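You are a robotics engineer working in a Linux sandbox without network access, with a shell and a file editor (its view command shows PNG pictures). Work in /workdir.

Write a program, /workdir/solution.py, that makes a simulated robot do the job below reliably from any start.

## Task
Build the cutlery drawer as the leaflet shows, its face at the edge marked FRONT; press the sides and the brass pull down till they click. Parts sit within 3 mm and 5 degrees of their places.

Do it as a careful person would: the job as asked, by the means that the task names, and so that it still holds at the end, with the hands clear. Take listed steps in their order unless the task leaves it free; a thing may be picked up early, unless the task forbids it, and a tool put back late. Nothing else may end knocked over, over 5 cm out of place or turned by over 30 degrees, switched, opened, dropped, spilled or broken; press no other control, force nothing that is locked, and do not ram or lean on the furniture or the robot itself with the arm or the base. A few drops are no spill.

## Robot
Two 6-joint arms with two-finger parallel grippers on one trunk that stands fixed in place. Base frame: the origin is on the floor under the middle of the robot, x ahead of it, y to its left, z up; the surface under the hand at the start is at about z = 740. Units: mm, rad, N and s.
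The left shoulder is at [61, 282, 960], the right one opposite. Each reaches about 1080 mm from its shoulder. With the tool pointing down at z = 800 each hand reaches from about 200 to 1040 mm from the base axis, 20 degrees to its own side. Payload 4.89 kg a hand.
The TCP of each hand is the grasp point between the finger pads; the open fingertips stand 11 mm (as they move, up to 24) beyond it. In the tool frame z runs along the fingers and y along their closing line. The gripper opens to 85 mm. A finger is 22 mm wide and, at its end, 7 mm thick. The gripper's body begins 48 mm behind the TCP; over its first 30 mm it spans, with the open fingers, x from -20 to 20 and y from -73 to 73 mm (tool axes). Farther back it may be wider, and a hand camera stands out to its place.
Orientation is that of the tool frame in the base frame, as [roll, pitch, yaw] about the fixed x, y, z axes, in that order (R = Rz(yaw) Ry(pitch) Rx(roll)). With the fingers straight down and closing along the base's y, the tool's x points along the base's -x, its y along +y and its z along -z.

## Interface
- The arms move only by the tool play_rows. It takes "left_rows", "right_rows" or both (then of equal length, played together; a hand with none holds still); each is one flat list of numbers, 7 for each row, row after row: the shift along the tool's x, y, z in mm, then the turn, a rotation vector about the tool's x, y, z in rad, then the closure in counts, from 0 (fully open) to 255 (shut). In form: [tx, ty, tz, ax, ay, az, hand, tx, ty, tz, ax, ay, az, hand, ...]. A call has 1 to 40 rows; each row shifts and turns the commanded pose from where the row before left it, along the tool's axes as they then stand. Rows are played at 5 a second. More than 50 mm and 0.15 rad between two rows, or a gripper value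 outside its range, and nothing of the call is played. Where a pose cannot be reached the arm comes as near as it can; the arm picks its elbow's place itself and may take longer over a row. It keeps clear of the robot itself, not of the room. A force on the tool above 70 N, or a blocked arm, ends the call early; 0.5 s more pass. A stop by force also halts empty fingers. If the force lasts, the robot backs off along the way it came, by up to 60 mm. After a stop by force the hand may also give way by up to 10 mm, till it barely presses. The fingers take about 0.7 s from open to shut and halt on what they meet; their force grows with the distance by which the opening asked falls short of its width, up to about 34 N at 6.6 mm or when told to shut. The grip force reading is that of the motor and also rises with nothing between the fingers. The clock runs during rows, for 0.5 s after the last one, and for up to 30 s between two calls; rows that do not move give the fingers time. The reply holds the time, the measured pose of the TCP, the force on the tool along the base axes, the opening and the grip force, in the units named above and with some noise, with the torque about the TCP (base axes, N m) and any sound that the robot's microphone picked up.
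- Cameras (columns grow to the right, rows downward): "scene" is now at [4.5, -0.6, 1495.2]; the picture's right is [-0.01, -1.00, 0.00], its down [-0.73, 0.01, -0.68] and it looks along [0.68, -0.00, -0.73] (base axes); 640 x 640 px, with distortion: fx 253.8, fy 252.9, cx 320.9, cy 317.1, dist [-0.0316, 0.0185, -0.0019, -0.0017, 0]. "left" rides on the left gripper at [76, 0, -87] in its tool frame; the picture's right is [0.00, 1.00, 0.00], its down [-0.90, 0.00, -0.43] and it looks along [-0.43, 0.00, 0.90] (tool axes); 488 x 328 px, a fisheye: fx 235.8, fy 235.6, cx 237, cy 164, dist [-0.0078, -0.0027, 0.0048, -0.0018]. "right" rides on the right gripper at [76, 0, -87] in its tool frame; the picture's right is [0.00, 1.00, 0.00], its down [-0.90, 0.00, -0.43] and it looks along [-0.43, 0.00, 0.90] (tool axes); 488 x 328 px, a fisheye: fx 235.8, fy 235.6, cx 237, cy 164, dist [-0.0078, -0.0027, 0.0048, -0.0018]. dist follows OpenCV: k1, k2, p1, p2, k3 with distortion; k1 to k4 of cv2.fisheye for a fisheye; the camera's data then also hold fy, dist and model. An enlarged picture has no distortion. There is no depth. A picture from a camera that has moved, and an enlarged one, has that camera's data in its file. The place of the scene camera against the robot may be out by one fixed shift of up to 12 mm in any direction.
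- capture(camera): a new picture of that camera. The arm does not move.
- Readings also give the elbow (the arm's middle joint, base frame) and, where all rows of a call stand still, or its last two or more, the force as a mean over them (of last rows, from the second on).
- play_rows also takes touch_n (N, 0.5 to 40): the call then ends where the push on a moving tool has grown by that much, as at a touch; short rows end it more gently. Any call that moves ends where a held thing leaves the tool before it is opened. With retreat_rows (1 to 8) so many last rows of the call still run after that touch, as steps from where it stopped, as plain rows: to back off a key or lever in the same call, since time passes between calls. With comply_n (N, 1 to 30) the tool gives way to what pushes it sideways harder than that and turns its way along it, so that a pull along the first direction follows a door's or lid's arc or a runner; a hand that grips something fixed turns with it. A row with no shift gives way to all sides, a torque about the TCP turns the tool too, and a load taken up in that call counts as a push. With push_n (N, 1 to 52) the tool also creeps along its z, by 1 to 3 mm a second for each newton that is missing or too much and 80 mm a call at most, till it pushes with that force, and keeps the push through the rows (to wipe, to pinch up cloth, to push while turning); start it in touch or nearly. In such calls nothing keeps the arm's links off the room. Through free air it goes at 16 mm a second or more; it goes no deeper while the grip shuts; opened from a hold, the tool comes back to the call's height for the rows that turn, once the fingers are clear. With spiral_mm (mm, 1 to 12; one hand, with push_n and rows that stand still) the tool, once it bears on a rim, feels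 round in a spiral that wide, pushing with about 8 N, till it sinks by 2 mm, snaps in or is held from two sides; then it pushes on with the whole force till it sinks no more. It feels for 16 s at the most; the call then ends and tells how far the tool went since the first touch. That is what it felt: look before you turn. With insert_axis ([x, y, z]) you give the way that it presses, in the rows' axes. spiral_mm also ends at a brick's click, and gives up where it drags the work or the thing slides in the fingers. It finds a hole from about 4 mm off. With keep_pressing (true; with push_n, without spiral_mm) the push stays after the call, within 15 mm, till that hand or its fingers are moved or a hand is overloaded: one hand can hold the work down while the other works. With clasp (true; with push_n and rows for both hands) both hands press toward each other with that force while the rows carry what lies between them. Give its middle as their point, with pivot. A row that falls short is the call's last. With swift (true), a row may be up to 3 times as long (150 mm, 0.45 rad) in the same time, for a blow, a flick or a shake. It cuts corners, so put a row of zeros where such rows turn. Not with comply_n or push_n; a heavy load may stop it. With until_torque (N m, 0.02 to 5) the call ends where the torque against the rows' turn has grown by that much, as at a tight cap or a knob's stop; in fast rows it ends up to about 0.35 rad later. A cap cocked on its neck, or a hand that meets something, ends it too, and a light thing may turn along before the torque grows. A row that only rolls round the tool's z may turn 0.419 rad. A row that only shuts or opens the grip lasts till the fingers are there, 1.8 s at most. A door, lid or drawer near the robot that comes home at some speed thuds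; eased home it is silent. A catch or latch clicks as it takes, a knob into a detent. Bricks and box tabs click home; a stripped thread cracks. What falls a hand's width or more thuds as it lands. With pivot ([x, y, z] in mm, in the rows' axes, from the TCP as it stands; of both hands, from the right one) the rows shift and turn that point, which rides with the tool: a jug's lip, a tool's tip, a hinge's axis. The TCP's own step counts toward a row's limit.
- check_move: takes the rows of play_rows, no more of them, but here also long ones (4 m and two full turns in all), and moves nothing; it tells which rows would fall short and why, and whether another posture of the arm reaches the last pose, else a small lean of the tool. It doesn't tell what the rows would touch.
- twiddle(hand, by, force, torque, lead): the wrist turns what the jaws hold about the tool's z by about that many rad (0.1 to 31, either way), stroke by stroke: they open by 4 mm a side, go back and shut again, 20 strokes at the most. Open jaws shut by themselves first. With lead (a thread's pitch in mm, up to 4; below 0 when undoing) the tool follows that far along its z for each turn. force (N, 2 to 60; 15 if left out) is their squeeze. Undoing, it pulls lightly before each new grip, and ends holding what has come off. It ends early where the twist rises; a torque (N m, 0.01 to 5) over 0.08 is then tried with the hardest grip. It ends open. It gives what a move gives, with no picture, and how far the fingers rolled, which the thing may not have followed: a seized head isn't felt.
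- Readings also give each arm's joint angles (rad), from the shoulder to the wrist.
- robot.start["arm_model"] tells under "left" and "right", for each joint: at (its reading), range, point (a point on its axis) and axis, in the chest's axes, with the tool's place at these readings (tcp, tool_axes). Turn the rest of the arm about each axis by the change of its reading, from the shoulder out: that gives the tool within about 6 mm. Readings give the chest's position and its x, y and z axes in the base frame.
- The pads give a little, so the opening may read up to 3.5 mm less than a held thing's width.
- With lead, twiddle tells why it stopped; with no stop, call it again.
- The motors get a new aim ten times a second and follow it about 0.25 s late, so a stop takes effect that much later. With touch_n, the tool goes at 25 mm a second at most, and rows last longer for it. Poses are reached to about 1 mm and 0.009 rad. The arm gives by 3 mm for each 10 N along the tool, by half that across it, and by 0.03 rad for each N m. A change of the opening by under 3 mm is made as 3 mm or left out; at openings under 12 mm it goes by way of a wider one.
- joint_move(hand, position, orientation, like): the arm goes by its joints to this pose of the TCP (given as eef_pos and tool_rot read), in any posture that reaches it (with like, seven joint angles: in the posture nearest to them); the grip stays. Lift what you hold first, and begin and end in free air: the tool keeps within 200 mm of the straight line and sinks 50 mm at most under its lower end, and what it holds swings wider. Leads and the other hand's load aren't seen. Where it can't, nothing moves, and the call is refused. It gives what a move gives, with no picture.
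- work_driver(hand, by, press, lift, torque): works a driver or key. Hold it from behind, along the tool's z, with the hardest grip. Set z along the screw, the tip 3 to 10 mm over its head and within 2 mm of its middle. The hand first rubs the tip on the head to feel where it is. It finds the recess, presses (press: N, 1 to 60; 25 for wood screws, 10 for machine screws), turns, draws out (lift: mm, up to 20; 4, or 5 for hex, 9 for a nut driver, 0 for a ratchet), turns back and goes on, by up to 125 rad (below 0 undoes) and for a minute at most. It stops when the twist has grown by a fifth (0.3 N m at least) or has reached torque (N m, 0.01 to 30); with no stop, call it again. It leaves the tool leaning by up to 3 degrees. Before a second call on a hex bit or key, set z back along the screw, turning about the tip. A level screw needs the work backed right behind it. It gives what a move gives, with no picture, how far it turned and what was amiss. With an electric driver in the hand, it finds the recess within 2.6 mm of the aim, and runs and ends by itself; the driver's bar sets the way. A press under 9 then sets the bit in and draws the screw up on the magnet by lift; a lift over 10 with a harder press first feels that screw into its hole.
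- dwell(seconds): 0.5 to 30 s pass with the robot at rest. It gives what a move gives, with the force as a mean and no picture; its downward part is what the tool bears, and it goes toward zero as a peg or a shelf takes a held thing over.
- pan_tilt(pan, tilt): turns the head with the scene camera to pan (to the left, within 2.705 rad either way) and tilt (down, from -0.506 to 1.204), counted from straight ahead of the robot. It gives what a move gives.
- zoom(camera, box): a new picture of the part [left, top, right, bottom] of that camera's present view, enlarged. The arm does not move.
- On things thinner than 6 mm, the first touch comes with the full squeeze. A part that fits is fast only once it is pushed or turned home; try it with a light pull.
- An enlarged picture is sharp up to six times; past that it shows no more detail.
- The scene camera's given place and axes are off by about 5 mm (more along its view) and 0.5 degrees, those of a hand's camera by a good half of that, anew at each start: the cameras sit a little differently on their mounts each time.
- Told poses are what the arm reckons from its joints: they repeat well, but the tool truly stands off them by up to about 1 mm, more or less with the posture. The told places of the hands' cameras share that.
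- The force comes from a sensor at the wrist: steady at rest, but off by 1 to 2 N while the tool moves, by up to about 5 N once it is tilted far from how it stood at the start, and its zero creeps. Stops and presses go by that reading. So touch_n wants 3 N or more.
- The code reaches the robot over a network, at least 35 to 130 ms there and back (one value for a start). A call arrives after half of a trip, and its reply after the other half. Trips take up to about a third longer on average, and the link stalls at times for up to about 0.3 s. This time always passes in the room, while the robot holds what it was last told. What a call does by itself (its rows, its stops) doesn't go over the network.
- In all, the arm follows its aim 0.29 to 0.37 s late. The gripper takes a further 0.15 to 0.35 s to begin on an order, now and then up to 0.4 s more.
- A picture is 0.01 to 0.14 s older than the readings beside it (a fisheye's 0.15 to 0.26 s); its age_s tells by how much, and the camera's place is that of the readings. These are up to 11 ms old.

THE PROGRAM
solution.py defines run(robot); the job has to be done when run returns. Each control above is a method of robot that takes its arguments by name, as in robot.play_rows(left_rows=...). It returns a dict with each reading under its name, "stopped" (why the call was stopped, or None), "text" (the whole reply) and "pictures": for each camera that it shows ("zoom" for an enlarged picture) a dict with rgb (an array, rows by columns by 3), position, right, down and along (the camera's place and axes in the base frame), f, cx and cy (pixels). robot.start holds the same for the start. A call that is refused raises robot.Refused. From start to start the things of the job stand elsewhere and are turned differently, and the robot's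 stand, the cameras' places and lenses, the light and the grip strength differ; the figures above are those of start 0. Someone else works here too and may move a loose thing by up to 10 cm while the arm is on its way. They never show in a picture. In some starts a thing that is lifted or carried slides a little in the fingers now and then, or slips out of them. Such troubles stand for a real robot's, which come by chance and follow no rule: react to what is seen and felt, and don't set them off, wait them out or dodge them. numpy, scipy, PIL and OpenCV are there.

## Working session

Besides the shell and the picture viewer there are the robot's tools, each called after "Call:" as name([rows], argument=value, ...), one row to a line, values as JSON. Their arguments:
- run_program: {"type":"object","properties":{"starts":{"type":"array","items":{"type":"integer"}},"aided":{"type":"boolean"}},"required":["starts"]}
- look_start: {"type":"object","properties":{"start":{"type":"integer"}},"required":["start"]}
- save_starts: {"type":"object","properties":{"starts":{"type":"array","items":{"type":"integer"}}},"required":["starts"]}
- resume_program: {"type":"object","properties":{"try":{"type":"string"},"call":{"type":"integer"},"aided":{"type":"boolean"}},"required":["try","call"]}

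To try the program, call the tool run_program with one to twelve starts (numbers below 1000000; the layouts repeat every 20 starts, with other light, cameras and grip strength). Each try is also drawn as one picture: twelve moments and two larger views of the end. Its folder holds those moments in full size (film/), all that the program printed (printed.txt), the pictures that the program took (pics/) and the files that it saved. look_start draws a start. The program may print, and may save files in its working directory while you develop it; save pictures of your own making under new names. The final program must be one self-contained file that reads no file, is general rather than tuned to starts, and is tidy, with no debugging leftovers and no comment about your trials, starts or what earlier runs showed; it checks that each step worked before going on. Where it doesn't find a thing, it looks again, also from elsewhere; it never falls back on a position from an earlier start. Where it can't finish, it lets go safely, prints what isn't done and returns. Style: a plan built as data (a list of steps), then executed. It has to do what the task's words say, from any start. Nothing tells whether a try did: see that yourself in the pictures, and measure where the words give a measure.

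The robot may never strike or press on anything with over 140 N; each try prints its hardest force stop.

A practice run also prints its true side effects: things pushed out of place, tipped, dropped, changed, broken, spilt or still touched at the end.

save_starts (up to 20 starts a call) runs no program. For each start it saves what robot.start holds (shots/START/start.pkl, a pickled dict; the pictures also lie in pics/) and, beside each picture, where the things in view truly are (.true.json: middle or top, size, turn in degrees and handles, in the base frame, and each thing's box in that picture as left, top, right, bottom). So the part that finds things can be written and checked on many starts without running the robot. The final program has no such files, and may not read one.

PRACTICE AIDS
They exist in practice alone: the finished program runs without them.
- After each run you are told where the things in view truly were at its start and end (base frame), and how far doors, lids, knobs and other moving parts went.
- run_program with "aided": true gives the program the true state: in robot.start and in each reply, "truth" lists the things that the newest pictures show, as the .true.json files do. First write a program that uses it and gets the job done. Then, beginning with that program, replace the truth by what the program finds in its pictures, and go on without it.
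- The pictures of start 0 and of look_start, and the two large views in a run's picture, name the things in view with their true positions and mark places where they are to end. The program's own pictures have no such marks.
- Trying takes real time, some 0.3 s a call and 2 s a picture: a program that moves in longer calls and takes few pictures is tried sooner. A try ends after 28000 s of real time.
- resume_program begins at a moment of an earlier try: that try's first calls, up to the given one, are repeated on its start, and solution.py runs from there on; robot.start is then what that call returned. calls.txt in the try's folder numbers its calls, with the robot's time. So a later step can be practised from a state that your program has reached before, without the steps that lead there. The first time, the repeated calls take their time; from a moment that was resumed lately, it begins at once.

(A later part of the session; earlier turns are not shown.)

View /workdir/runs/054_start293/film.png

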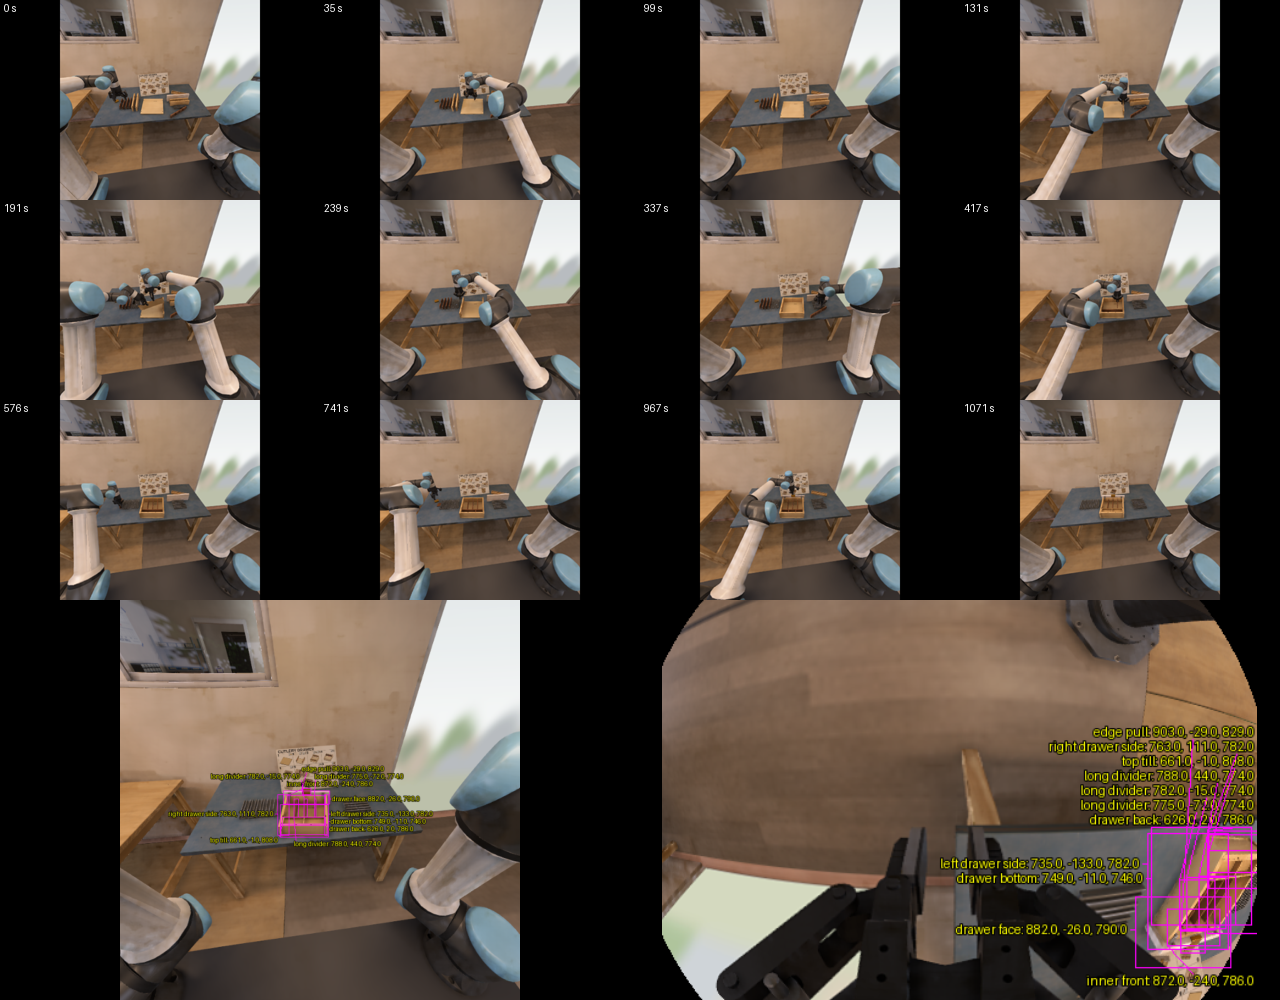

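Call:
run_program(starts=[300,301,302,303,304,305,306,307,308,309])

```text
start 300: the program ran to its end; ended at 867 s after 508 calls; force stops 0; side effects: none; picture: runs/055_start300/film.png
truly, at the start (base frame, mm): drawer bottom middle [842.0, 29.0, 746.0], turned -90.0 degrees; inner front middle [725.0, -295.0, 784.0], turned -90.0 degrees; drawer back middle [770.0, -295.0, 784.0], turned -90.0 degrees; cross divider middle [620.0, -49.0, 762.0], turned 67.0 degrees; long divider middle [815.0, 310.0, 772.0], turned 0.0 degrees; long divider middle [815.0, 348.0, 772.0], turned 0.0 degrees; long divider middle [815.0, 386.0, 772.0], turned 0.0 degrees; short divider middle [769.0, 424.0, 772.0], turned 0.0 degrees; short divider middle [861.0, 424.0, 772.0], turned 0.0 degrees; drawer face middle [832.0, -295.0, 797.0], turned -90.0 degrees; top till middle [1065.0, -342.0, 751.0], turned -63.0 degrees; left drawer side middle [815.0, 269.0, 779.0], turned -90.0 degrees; right drawer side middle [815.0, 225.0, 779.0], turned -90.0 degrees; edge pull middle [960.0, 338.0, 748.0], turned 96.0 degrees
truly, at the end (base frame, mm): drawer bottom middle [718.0, 22.0, 746.0], turned -94.0 degrees; inner front middle [595.0, 32.0, 786.0], turned -94.0 degrees; drawer back middle [841.0, 14.0, 786.0], turned -94.0 degrees; cross divider middle [777.0, 18.0, 774.0], turned -94.0 degrees; long divider middle [691.0, 83.0, 774.0], turned -4.0 degrees; long divider middle [681.0, -33.0, 774.0], turned -4.0 degrees; long divider middle [686.0, 25.0, 774.0], turned -4.0 degrees; short divider middle [812.0, 55.0, 774.0], turned -4.0 degrees; short divider middle [806.0, -23.0, 774.0], turned -4.0 degrees; drawer face middle [586.0, 33.0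, 790.0], turned -94.0 degrees; top till middle [806.0, 16.0, 808.0], turned -94.0 degrees; left drawer side middle [728.0, 145.0, 782.0], turned -94.0 degrees; right drawer side middle [709.0, -100.0, 782.0], turned -94.0 degrees; edge pull middle [565.0, 34.0, 830.0], turned -94.0 degrees
Setback: the pull isn't where it was.

start 301: the program ran to its end; ended at 940 s after 546 calls; force stops 0; side effects: none; picture: runs/055_start301/film.png
truly, at the start (base frame, mm): drawer bottom middle [852.0, 54.0, 746.0], turned 90.0 degrees; inner front middle [775.0, -245.0, 784.0], turned -90.0 degrees; drawer back middle [820.0, -245.0, 784.0], turned -90.0 degrees; cross divider middle [660.0, -167.0, 762.0], turned -74.0 degrees; long divider middle [865.0, 360.0, 772.0], turned 0.0 degrees; long divider middle [865.0, 398.0, 772.0], turned 0.0 degrees; long divider middle [865.0, 436.0, 772.0], turned 0.0 degrees; short divider middle [819.0, 474.0, 772.0], turned 0.0 degrees; short divider middle [911.0, 474.0, 772.0], turned 0.0 degrees; drawer face middle [882.0, -245.0, 797.0], turned -90.0 degrees; top till middle [1107.0, -232.0, 751.0], turned 157.0 degrees; left drawer side middle [865.0, 319.0, 779.0], turned -90.0 degrees; right drawer side middle [865.0, 275.0, 779.0], turned -90.0 degrees; edge pull middle [1070.0, 344.0, 748.0], turned -2.0 degrees
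truly, at the end (base frame, mm): drawer bottom middle [740.0, 54.0, 746.0], turned 90.0 degrees; inner front middle [863.0, 54.0, 786.0], turned 90.0 degrees; drawer back middle [617.0, 54.0, 786.0], turned 90.0 degrees; cross divider middle [682.0, 54.0, 774.0], turned 90.0 degrees; long divider middle [773.0, -4.0, 774.0], turned 0.0 degrees; long divider middle [772.0, 112.0, 774.0], turned 0.0 degrees; long divider middle [772.0, 55.0, 774.0], turned 0.0 degrees; short divider middle [650.0, 15.0, 774.0], turned 1.0 degrees; short divider middle [650.0, 93.0, 774.0], turned 0.0 degrees; drawer face middle [873.0, 54.0, 790.0], turned 90.0 degrees; top till middle [652.0, 54.0, 808.0], turned -90.0 degrees; left drawer side middle [740.0, -69.0, 782.0], turned 90.0 degrees; right drawer side middle [739.0, 177.0, 782.0], turned 90.0 degrees; edge pull middle [894.0, 54.0, 829.0], turned 90.0 degrees
Setback: the long divider isn't where it was.

start 302: the program ran to its end; ended at 915 s after 513 calls; force stops 0; side effects: none; picture: runs/055_start302/film.png
truly, at the start (base frame, mm): drawer bottom middle [630.0, -107.0, 746.0], turned -8.0 degrees; inner front middle [675.0, -445.0, 784.0], turned -90.0 degrees; drawer back middle [720.0, -445.0, 784.0], turned -90.0 degrees; cross divider middle [546.0, -435.0, 762.0], turned 107.0 degrees; long divider middle [765.0, 160.0, 772.0], turned 0.0 degrees; long divider middle [765.0, 198.0, 772.0], turned 0.0 degrees; long divider middle [765.0, 236.0, 772.0], turned 0.0 degrees; short divider middle [719.0, 274.0, 772.0], turned 0.0 degrees; short divider middle [811.0, 274.0, 772.0], turned 0.0 degrees; drawer face middle [782.0, -445.0, 797.0], turned -90.0 degrees; top till middle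 [1009.0, -401.0, 751.0], turned -19.0 degrees; left drawer side middle [765.0, 119.0, 779.0], turned -90.0 degrees; right drawer side middle [765.0, 75.0, 779.0], turned -90.0 degrees; edge pull middle [863.0, -85.0, 748.0], turned -108.0 degrees
truly, at the end (base frame, mm): drawer bottom middle [704.0, -106.0, 746.0], turned -8.0 degrees; inner front middle [687.0, -228.0, 786.0], turned -8.0 degrees; drawer back middle [720.0, 16.0, 786.0], turned -8.0 degrees; cross divider middle [712.0, -49.0, 774.0], turned -8.0 degrees; long divider middle [642.0, -130.0, 774.0], turned -98.0 degrees; long divider middle [757.0, -146.0, 774.0], turned -98.0 degrees; long divider middle [700.0, -139.0, 774.0], turned -98.0 degrees; short divider middle [678.0, -10.0, 774.0], turned -98.0 degrees; short divider middle [755.0, -21.0, 774.0], turned -98.0 degrees; drawer face middle [685.0, -238.0, 790.0], turned -8.0 degrees; top till middle [716.0, -19.0, 808.0], turned -9.0 degrees; left drawer side middle [582.0, -89.0, 782.0], turned -8.0 degrees; right drawer side middle [825.0, -123.0, 782.0], turned -8.0 degrees; edge pull middle [682.0, -259.0, 829.0], turned -8.0 degrees

start 303: the program ran to its end; ended at 1002 s after 534 calls; force stops 0; side effects: none; picture: runs/055_start303/film.png
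truly, at the start (base frame, mm): drawer bottom middle [888.0, -49.0, 746.0], turned 178.0 degrees; inner front middle [775.0, -395.0, 784.0], turned -90.0 degrees; drawer back middle [820.0, -395.0, 784.0], turned -90.0 degrees; cross divider middle [667.0, -134.0, 762.0], turned -117.0 degrees; long divider middle [865.0, 210.0, 772.0], turned 0.0 degrees; long divider middle [865.0, 248.0, 772.0], turned 0.0 degrees; long divider middle [865.0, 286.0, 772.0], turned 0.0 degrees; short divider middle [819.0, 324.0, 772.0], turned 0.0 degrees; short divider middle [911.0, 324.0, 772.0], turned 0.0 degrees; drawer face middle [882.0, -395.0, 797.0], turned -90.0 degrees; top till middle [1106.0, -342.0, 751.0], turned 36.0 degrees; left drawer side middle [865.0, 169.0, 779.0], turned -90.0 degrees; right drawer side middle [865.0, 125.0, 779.0], turned -90.0 degrees; edge pull middle [861.0, 440.0, 748.0], turned -165.0 degrees
truly, at the end (base frame, mm): drawer bottom middle [740.0, -77.0, 746.0], turned 172.0 degrees; inner front middle [756.0, 45.0, 786.0], turned 172.0 degrees; drawer back middle [723.0, -199.0, 786.0], turned 172.0 degrees; cross divider middle [732.0, -134.0, 774.0], turned 172.0 degrees; long divider middle [801.0, -52.0, 774.0], turned -98.0 degrees; long divider middle [743.0, -44.0, 774.0], turned -98.0 degrees; long divider middle [686.0, -37.0, 774.0], turned -98.0 degrees; short divider middle [766.0, -172.0, 774.0], turned -98.0 degrees; short divider middle [689.0, -161.0, 774.0], turned -98.0 degrees; drawer face middle [758.0, 55.0, 790.0], turned 172.0 degrees; top till middle [728.0, -163.0, 808.0], turned -8.0 degrees; left drawer side middle [861.0, -93.0, 782.0], turned 172.0 degrees; right drawer side middle [618.0, -60.0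, 782.0], turned 172.0 degrees; edge pull middle [761.0, 76.0, 830.0], turned 172.0 degrees
Setback: the short divider slipped out of the left hand.

start 304: the program ran to its end; ended at 1033 s after 583 calls; force stops 0; side effects: none; picture: runs/055_start304/film.png
truly, at the start (base frame, mm): drawer bottom middle [834.0, -102.0, 746.0], turned -92.0 degrees; inner front middle [775.0, -445.0, 784.0], turned -90.0 degrees; drawer back middle [820.0, -445.0, 784.0], turned -90.0 degrees; cross divider middle [864.0, -257.0, 762.0], turned -4.0 degrees; long divider middle [865.0, 160.0, 772.0], turned 0.0 degrees; long divider middle [865.0, 198.0, 772.0], turned 0.0 degrees; long divider middle [865.0, 236.0, 772.0], turned 0.0 degrees; short divider middle [819.0, 274.0, 772.0], turned 0.0 degrees; short divider middle [911.0, 274.0, 772.0], turned 0.0 degrees; drawer face middle [936.0, -435.0, 787.0], turned 93.0 degrees; top till middle [1025.0, -521.0, 751.0], turned -87.0 degrees; left drawer side middle [865.0, 119.0, 779.0], turned -90.0 degrees; right drawer side middle [865.0, 75.0, 779.0], turned -90.0 degrees; edge pull middle [873.0, 358.0, 748.0], turned 84.0 degrees
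truly, at the end (base frame, mm): drawer bottom middle [745.0, -101.0, 746.0], turned -92.0 degrees; inner front middle [621.0, -96.0, 786.0], turned -92.0 degrees; drawer back middle [868.0, -105.0, 786.0], turned -92.0 degrees; cross divider middle [803.0, -103.0, 774.0], turned -92.0 degrees; long divider middle [714.0, -42.0, 774.0], turned -2.0 degrees; long divider middle [712.0, -100.0, 774.0], turned -2.0 degrees; long divider middle [711.0, -157.0, 774.0], turned -2.0 degrees; short divider middle [837.0, -65.0, 774.0], turned -2.0 degrees; short divider middle [834.0, -143.0, 774.0], turned -2.0 degrees; drawer face middle [611.0, -95.0, 790.0], turned -92.0 degrees; top till middle [833.0, -104.0, 808.0], turned -93.0 degrees; left drawer side middle [749.0, 22.0, 782.0], turned -92.0 degrees; right drawer side middle [740.0, -224.0, 782.0], turned -92.0 degrees; edge pull middle [590.0, -94.0, 829.0], turned -92.0 degrees

start 305: the program ran to its end; ended at 860 s after 527 calls; force stops 0; side effects: none; picture: runs/055_start305/film.png
truly, at the start (base frame, mm): drawer bottom middle [804.0, -21.0, 746.0], turned -87.0 degrees; inner front middle [675.0, -345.0, 784.0], turned -90.0 degrees; drawer back middle [720.0, -345.0, 784.0], turned -90.0 degrees; cross divider middle [535.0, -127.0, 762.0], turned 87.0 degrees; long divider middle [765.0, 260.0, 772.0], turned 0.0 degrees; long divider middle [765.0, 298.0, 772.0], turned 0.0 degrees; long divider middle [765.0, 336.0, 772.0], turned 0.0 degrees; short divider middle [719.0, 374.0, 772.0], turned 0.0 degrees; short divider middle [811.0, 374.0, 772.0], turned 0.0 degrees; drawer face middle [782.0, -345.0, 797.0], turned -90.0 degrees; top till middle [935.0, -387.0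, 751.0], turned 158.0 degrees; left drawer side middle [765.0, 219.0, 779.0], turned -90.0 degrees; right drawer side middle [765.0, 175.0, 779.0], turned -90.0 degrees; edge pull middle [956.0, 201.0, 748.0], turned 111.0 degrees
truly, at the end (base frame, mm): drawer bottom middle [726.0, -17.0, 746.0], turned -83.0 degrees; inner front middle [603.0, -31.0, 786.0], turned -83.0 degrees; drawer back middle [848.0, -3.0, 786.0], turned -83.0 degrees; cross divider middle [783.0, -11.0, 774.0], turned -83.0 degrees; long divider middle [686.0, 37.0, 774.0], turned 7.0 degrees; long divider middle [693.0, -21.0, 774.0], turned 7.0 degrees; long divider middle [700.0, -79.0, 774.0], turned 7.0 degrees; short divider middle [810.0, 32.0, 774.0], turned 7.0 degrees; short divider middle [819.0, -46.0, 774.0], turned 7.0 degrees; drawer face middle [593.0, -32.0, 790.0], turned -83.0 degrees; top till middle [813.0, -8.0, 808.0], turned 97.0 degrees; left drawer side middle [712.0, 105.0, 782.0], turned -83.0 degrees; right drawer side middle [740.0, -139.0, 782.0], turned -83.0 degrees; edge pull middle [573.0, -35.0, 830.0], turned -83.0 degrees

start 306: the program ran to its end; ended at 915 s after 536 calls; force stops 0; side effects: none; picture: runs/055_start306/film.png
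truly, at the start (base frame, mm): drawer bottom middle [772.0, -73.0, 746.0], turned -83.0 degrees; inner front middle [675.0, -395.0, 784.0], turned -90.0 degrees; drawer back middle [720.0, -395.0, 784.0], turned -90.0 degrees; cross divider middle [616.0, -174.0, 772.0], turned -145.0 degrees; long divider middle [765.0, 210.0, 772.0], turned 0.0 degrees; long divider middle [765.0, 248.0, 772.0], turned 0.0 degrees; long divider middle [765.0, 286.0, 772.0], turned 0.0 degrees; short divider middle [719.0, 324.0, 772.0], turned 0.0 degrees; short divider middle [811.0, 324.0, 772.0], turned 0.0 degrees; drawer face middle [782.0, -395.0, 797.0], turned -90.0 degrees; top till middle [941.0, -440.0, 751.0], turned -94.0 degrees; left drawer side middle [765.0, 169.0, 779.0], turned -90.0 degrees; right drawer side middle [765.0, 125.0, 779.0], turned -90.0 degrees; edge pull middle [1011.0, 216.0, 748.0], turned 98.0 degrees
truly, at the end (base frame, mm): drawer bottom middle [694.0, -75.0, 746.0], turned -83.0 degrees; inner front middle [572.0, -89.0, 786.0], turned -83.0 degrees; drawer back middle [816.0, -60.0, 786.0], turned -84.0 degrees; cross divider middle [752.0, -68.0, 774.0], turned -84.0 degrees; long divider middle [655.0, -21.0, 774.0], turned 7.0 degrees; long divider middle [669.0, -137.0, 774.0], turned 7.0 degrees; long divider middle [662.0, -79.0, 774.0], turned 7.0 degrees; short divider middle [780.0, -25.0, 774.0], turned 7.0 degrees; short divider middle [788.0, -103.0, 774.0], turned 7.0 degrees; drawer face middle [561.0, -89.0, 790.0], turned -83.0 degrees; top till middle [781.0, -65.0, 808.0], turned -83.0 degrees; left drawer side middle [680.0, 47.0, 782.0], turned -83.0 degrees; right drawer side middle [708.0, -197.0, 782.0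], turned -84.0 degrees; edge pull middle [540.0, -92.0, 829.0], turned -83.0 degrees

start 307: the program ran to its end; ended at 904 s after 510 calls; force stops 0; side effects: none; picture: runs/055_start307/film.png
truly, at the start (base frame, mm): drawer bottom middle [609.0, 91.0, 746.0], turned -90.0 degrees; inner front middle [625.0, -245.0, 784.0], turned -90.0 degrees; drawer back middle [670.0, -245.0, 784.0], turned -90.0 degrees; cross divider middle [599.0, -78.0, 762.0], turned -169.0 degrees; long divider middle [715.0, 360.0, 772.0], turned 0.0 degrees; long divider middle [715.0, 398.0, 772.0], turned 0.0 degrees; long divider middle [715.0, 436.0, 772.0], turned 0.0 degrees; short divider middle [669.0, 474.0, 772.0], turned 0.0 degrees; short divider middle [761.0, 474.0, 772.0], turned 0.0 degrees; drawer face middle [732.0, -245.0, 797.0], turned -90.0 degrees; top till middle [832.0, -288.0, 751.0], turned 90.0 degrees; left drawer side middle [715.0, 319.0, 779.0], turned -90.0 degrees; right drawer side middle [715.0, 275.0, 779.0], turned -90.0 degrees; edge pull middle [838.0, 11.0, 748.0], turned 152.0 degrees
truly, at the end (base frame, mm): drawer bottom middle [609.0, 91.0, 746.0], turned -90.0 degrees; inner front middle [485.0, 91.0, 786.0], turned -90.0 degrees; drawer back middle [732.0, 91.0, 786.0], turned -90.0 degrees; cross divider middle [667.0, 91.0, 774.0], turned -90.0 degrees; long divider middle [577.0, 149.0, 774.0], turned 0.0 degrees; long divider middle [577.0, 91.0, 774.0], turned 0.0 degrees; long divider middle [576.0, 33.0, 774.0], turned 0.0 degrees; short divider middle [700.0, 130.0, 774.0], turned 0.0 degrees; short divider middle [700.0, 53.0, 774.0], turned 0.0 degrees; drawer face middle [475.0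, 92.0, 790.0], turned -90.0 degrees; top till middle [698.0, 91.0, 808.0], turned 90.0 degrees; left drawer side middle [609.0, 214.0, 782.0], turned -90.0 degrees; right drawer side middle [609.0, -32.0, 782.0], turned -90.0 degrees; edge pull middle [454.0, 91.0, 829.0], turned -90.0 degrees
Setback: the till isn't where it was.

start 308: the program ran to its end; ended at 985 s after 556 calls; force stops 0; side effects: none; picture: runs/055_start308/film.png
truly, at the start (base frame, mm): drawer bottom middle [694.0, -77.0, 746.0], turned 99.0 degrees; inner front middle [725.0, -395.0, 784.0], turned -90.0 degrees; drawer back middle [770.0, -395.0, 784.0], turned -90.0 degrees; cross divider middle [726.0, -234.0, 762.0], turned -179.0 degrees; long divider middle [815.0, 210.0, 772.0], turned 0.0 degrees; long divider middle [815.0, 248.0, 772.0], turned 0.0 degrees; long divider middle [815.0, 286.0, 772.0], turned 0.0 degrees; short divider middle [769.0, 324.0, 772.0], turned 0.0 degrees; short divider middle [861.0, 324.0, 772.0], turned 0.0 degrees; drawer face middle [898.0, -395.0, 787.0], turned 87.0 degrees; top till middle [1068.0, -407.0, 751.0], turned 96.0 degrees; left drawer side middle [815.0, 169.0, 779.0], turned -90.0 degrees; right drawer side middle [815.0, 125.0, 779.0], turned -90.0 degrees; edge pull middle [920.0, -75.0, 748.0], turned -153.0 degrees
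truly, at the end (base frame, mm): drawer bottom middle [708.0, -96.0, 746.0], turned 100.0 degrees; inner front middle [829.0, -76.0, 786.0], turned 100.0 degrees; drawer back middle [586.0, -118.0, 786.0], turned 100.0 degrees; cross divider middle [651.0, -106.0, 774.0], turned 100.0 degrees; long divider middle [749.0, -148.0, 774.0], turned 10.0 degrees; long divider middle [730.0, -34.0, 774.0], turned 10.0 degrees; long divider middle [740.0, -91.0, 774.0], turned 10.0 degrees; short divider middle [625.0, -150.0, 774.0], turned 10.0 degrees; short divider middle [611.0, -74.0, 774.0], turned 10.0 degrees; drawer face middle [840.0, -75.0, 790.0], turned 100.0 degrees; top till middle [622.0, -111.0, 808.0], turned 100.0 degrees; left drawer side middle [729.0, -218.0, 782.0], turned 100.0 degrees; right drawer side middle [687.0, 25.0, 782.0], turned 100.0 degrees; edge pull middle [861.0, -71.0, 829.0], turned 100.0 degrees

start 309: the program ran to its end; ended at 916 s after 517 calls; force stops 0; side effects: none; picture: runs/055_start309/film.png
truly, at the start (base frame, mm): drawer bottom middle [689.0, 104.0, 746.0], turned -94.0 degrees; inner front middle [625.0, -245.0, 784.0], turned -90.0 degrees; drawer back middle [670.0, -245.0, 784.0], turned -90.0 degrees; cross divider middle [692.0, 50.0, 774.0], turned 167.0 degrees; long divider middle [715.0, 360.0, 772.0], turned 0.0 degrees; long divider middle [715.0, 398.0, 772.0], turned 0.0 degrees; long divider middle [715.0, 436.0, 772.0], turned 0.0 degrees; short divider middle [669.0, 474.0, 772.0], turned 0.0 degrees; short divider middle [761.0, 474.0, 772.0], turned 0.0 degrees; drawer face middle [732.0, -245.0, 797.0], turned -90.0 degrees; top till middle [891.0, -259.0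, 751.0], turned -109.0 degrees; left drawer side middle [715.0, 319.0, 779.0], turned -90.0 degrees; right drawer side middle [715.0, 275.0, 779.0], turned -90.0 degrees; edge pull middle [1008.0, 349.0, 748.0], turned 148.0 degrees; leaflet middle [978.0, 88.0, 873.0], turned -93.0 degrees
truly, at the end (base frame, mm): drawer bottom middle [671.0, 87.0, 746.0], turned -93.0 degrees; inner front middle [548.0, 95.0, 786.0], turned -93.0 degrees; drawer back middle [794.0, 80.0, 786.0], turned -93.0 degrees; cross divider middle [729.0, 84.0, 774.0], turned -93.0 degrees; long divider middle [642.0, 147.0, 774.0], turned -3.0 degrees; long divider middle [639.0, 89.0, 774.0], turned -3.0 degrees; long divider middle [636.0, 31.0, 774.0], turned -4.0 degrees; short divider middle [764.0, 121.0, 774.0], turned -3.0 degrees; short divider middle [759.0, 42.0, 774.0], turned -3.0 degrees; drawer face middle [538.0, 95.0, 790.0], turned -93.0 degrees; top till middle [759.0, 82.0, 808.0], turned -93.0 degrees; left drawer side middle [678.0, 210.0, 782.0], turned -93.0 degrees; right drawer side middle [664.0, -36.0, 782.0], turned -93.0 degrees; edge pull middle [517.0, 96.0, 830.0], turned -93.0 degrees
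```

```bash
cd /workdir && cat > /tmp/m055.txt <<'EOF'
300 718 22 746 -94 595 32 786 -94 841 14 786 -94 777 18 774 -94 691 83 774 -4 681 -33 774 -4 686 25 774 -4 812 55 774 -4 806 -23 774 -4 586 33 790 -94 806 16 808 -94 728 145 782 -94 709 -100 782 -94 565 34 830 -94
301 740 54 746 90 863 54 786 90 617 54 786 90 682 54 774 90 773 -4 774 0 772 112 774 0 772 55 774 0 650 15 774 1 650 93 774 0 873 54 790 90 652 54 808 -90 740 -69 782 90 739 177 782 90 894 54 829 90
302 704 -106 746 -8 687 -228 786 -8 720 16 786 -8 712 -49 774 -8 642 -130 774 -98 757 -146 774 -98 700 -139 774 -98 678 -10 774 -98 755 -21 774 -98 685 -238 790 -8 716 -19 808 -9 582 -89 782 -8 825 -123 782 -8 682 -259 829 -8
303 740 -77 746 172 756 45 786 172 723 -199 786 172 732 -134 774 172 801 -52 774 -98 743 -44 774 -98 686 -37 774 -98 766 -172 774 -98 689 -161 774 -98 758 55 790 172 728 -163 808 -8 861 -93 782 172 618 -60 782 172 761 76 830 172
304 745 -101 746 -92 621 -96 786 -92 868 -105 786 -92 803 -103 774 -92 714 -42 774 -2 712 -100 774 -2 711 -157 774 -2 837 -65 774 -2 834 -143 774 -2 611 -95 790 -92 833 -104 808 -93 749 22 782 -92 740 -224 782 -92 590 -94 829 -92
305 726 -17 746 -83 603 -31 786 -83 848 -3 786 -83 783 -11 774 -83 686 37 774 7 693 -21 774 7 700 -79 774 7 810 32 774 7 819 -46 774 7 593 -32 790 -83 813 -8 808 97 712 105 782 -83 740 -139 782 -83 573 -35 830 -83
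306 694 -75 746 -83 572 -89 786 -83 816 -60 786 -84 752 -68 774 -84 655 -21 774 7 669 -137 774 7 662 -79 774 7 780 -25 774 7 788 -103 774 7 561 -89 790 -83 781 -65 808 -83 680 47 782 -83 708 -197 782 -84 540 -92 829 -83
307 609 91 746 -90 485 91 786 -90 732 91 786 -90 667 91 774 -90 577 149 774 0 577 91 774 0 576 33 774 0 700 130 774 0 700 53 774 0 475 92 790 -90 698 91 808 90 609 214 782 -90 609 -32 782 -90 454 91 829 -90
308 708 -96 746 100 829 -76 786 100 586 -118 786 100 651 -106 774 100 749 -148 774 10 730 -34 774 10 740 -91 774 10 625 -150 774 10 611 -74 774 10 840 -75 790 100 622 -111 808 100 729 -218 782 100 687 25 782 100 861 -71 829 100
309 671 87 746 -93 548 95 786 -93 794 80 786 -93 729 84 774 -93 642 147 774 -3 639 89 774 -3 636 31 774 -4 764 121 774 -3 759 42 774 -3 538 95 790 -93 759 82 808 -93 678 210 782 -93 664 -36 782 -93 517 96 830 -93
EOF
python3 dev/measure.py /tmp/m055.txt
md5sum solution.py runs/054_start290/solution.py runs/055_start309/solution.py
cat runs/05[45]_start*/printed.txt | sort | uniq -c
grep -n -i "start [0-9]\|trial\|earlier run\|debug\|TODO" solution.py
head -5 runs/055_start300/calls.txt
grep -n "^def run" -B2 -A45 solution.py; grep -n "^PLAN" -A25 solution.py
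```

```text
300 worst 1.6 mm face [-1.   1.2  0. ] turn 0 | face [-1.   1.2  0. ] till [-0.6  0.2  0. ] pull [-0.5  0.9  0.5]
301 worst 1.1 mm long [0.9 0.5 0. ] turn 1 | face [-0.3  0.7  0. ] till [ 0.2 -0.   0. ] pull [-0.3  0.4 -0.5]
302 worst 1.1 mm pull [-0.9 -0.2 -0.5] turn 1 | face [-0.8  0.3  0. ] till [ 0.  -0.2  0. ] pull [-0.9 -0.2 -0.5]
303 worst 1.6 mm long [ 1.5 -0.6  0. ] turn 0 | face [-0.1  0.5  0. ] till [ 0.3 -1.2  0. ] pull [-0.3 -0.   0.5]
304 worst 1.6 mm pull [-1.3 -0.8 -0.5] turn 1 | face [-1.1 -0.4  0. ] till [-0.2  0.1  0. ] pull [-1.3 -0.8 -0.5]
305 worst 1.6 mm short [ 0.7 -1.4  0. ] turn 0 | face [-0.2 -0.1  0. ] till [ 1.  -0.5  0. ] pull [0.5 0.3 0.5]
306 worst 1.5 mm face [-1.5 -0.   0. ] turn 1 | face [-1.5 -0.   0. ] till [ 0.2 -0.4  0. ] pull [-1.  -0.5 -0.5]
307 worst 1.0 mm face [-1.  -0.3  0. ] turn 0 | face [-1.  -0.3  0. ] till [0. 1. 0.] pull [-0.  -0.6 -0.5]
308 worst 1.8 mm face [-1.8  0.1  0. ] turn 0 | face [-1.8  0.1  0. ] till [-0.1 -0.7  0. ] pull [-1.4 -0.6 -0.5]
309 worst 1.0 mm short [ 1. -0.  0.] turn 1 | face [-0.2  0.5  0. ] till [-0.2  0.1  0. ] pull [0.1 0.1 0.5]
ac429a10a38261c0fbc8883fb4e37e8b  solution.py
ac429a10a38261c0fbc8883fb4e37e8b  runs/054_start290/solution.py
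ac429a10a38261c0fbc8883fb4e37e8b  runs/055_start309/solution.py
      1 Setback: the back slipped out of the right hand.
      1 Setback: the bottom isn't at its site.
      2 Setback: the long divider isn't where it was.
      1 Setback: the pull isn't where it was.
      1 Setback: the right side slipped out of the right hand.
      2 Setback: the short divider slipped out of the left hand.
      2 Setback: the till isn't where it was.
      1 Setback: the till slipped out of the right hand.
693:        trials = np.repeat(poses, tries, 0)
695:        trials[:, :3, :3] = turns @ trials[:, :3, :3]
696:        trials[:, :3, 3] += changes[..., :3].reshape(-1, 3)
697:        rates = np.mean([scan.rate(trials, 1 + 5 * size) for scan in scans], 0).reshape(-1, tries)
698:        poses = trials[np.arange(len(poses)) * tries + rates.argmax(1)]
1 3.1 s play_rows
2 6.5 s play_rows
3 6.5 s zoom
4 6.7 s zoom
5 6.7 s zoom
2816-
2817-
2818:def run(robot):
2819-    cell = Cell(robot, [step.part for step in ASSEMBLY])
2820-    for index, (_, action, *arguments) in enumerate(PLAN):
2821-        trouble = persist(cell, action, *arguments)
2822-        if trouble:
2823-            print(f"Given up: {trouble}. Not done: {', '.join(name for name, *_ in PLAN[index:])}.")
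2824-            break
2825-    trouble = persist(cell, finish)
2826-    if trouble:
2827-        print(f"The hands aren't clear: {trouble}.")
2813:PLAN = [("finding the parts", survey), ("laying out the bottom", prepare),
2814-        *((f"building in the {step.part}", build_in, step) for step in ASSEMBLY),
2815-        ("making sure of the catches", check_catches)]
2816-
2817-
2818-def run(robot):
2819-    cell = Cell(robot, [step.part for step in ASSEMBLY])
2820-    for index, (_, action, *arguments) in enumerate(PLAN):
2821-        trouble = persist(cell, action, *arguments)
2822-        if trouble:
2823-            print(f"Given up: {trouble}. Not done: {', '.join(name for name, *_ in PLAN[index:])}.")
2824-            break
2825-    trouble = persist(cell, finish)
2826-    if trouble:
2827-        print(f"The hands aren't clear: {trouble}.")
```

View /workdir/runs/055_start303/film.png

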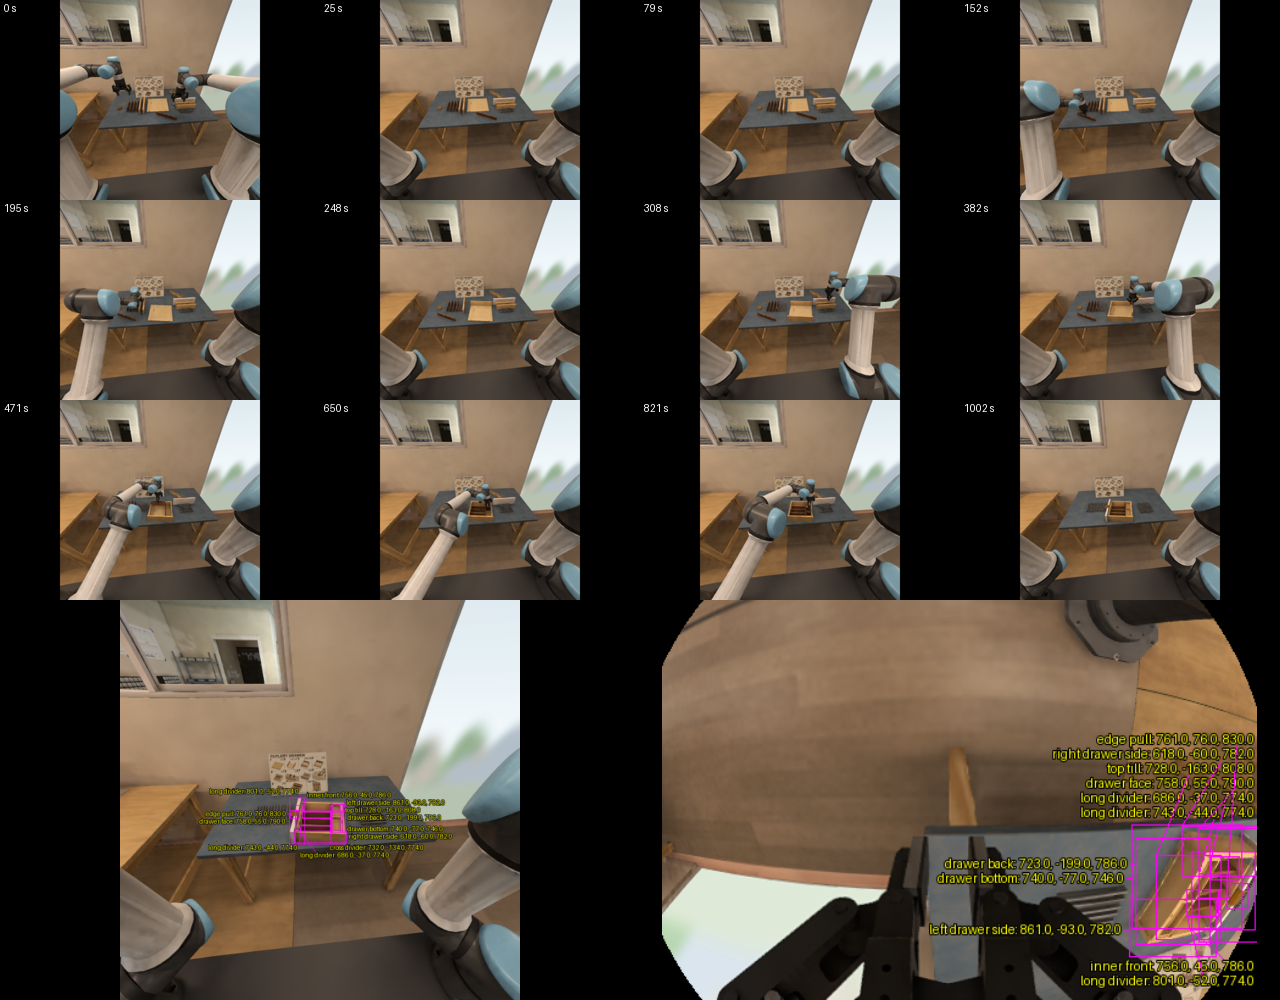

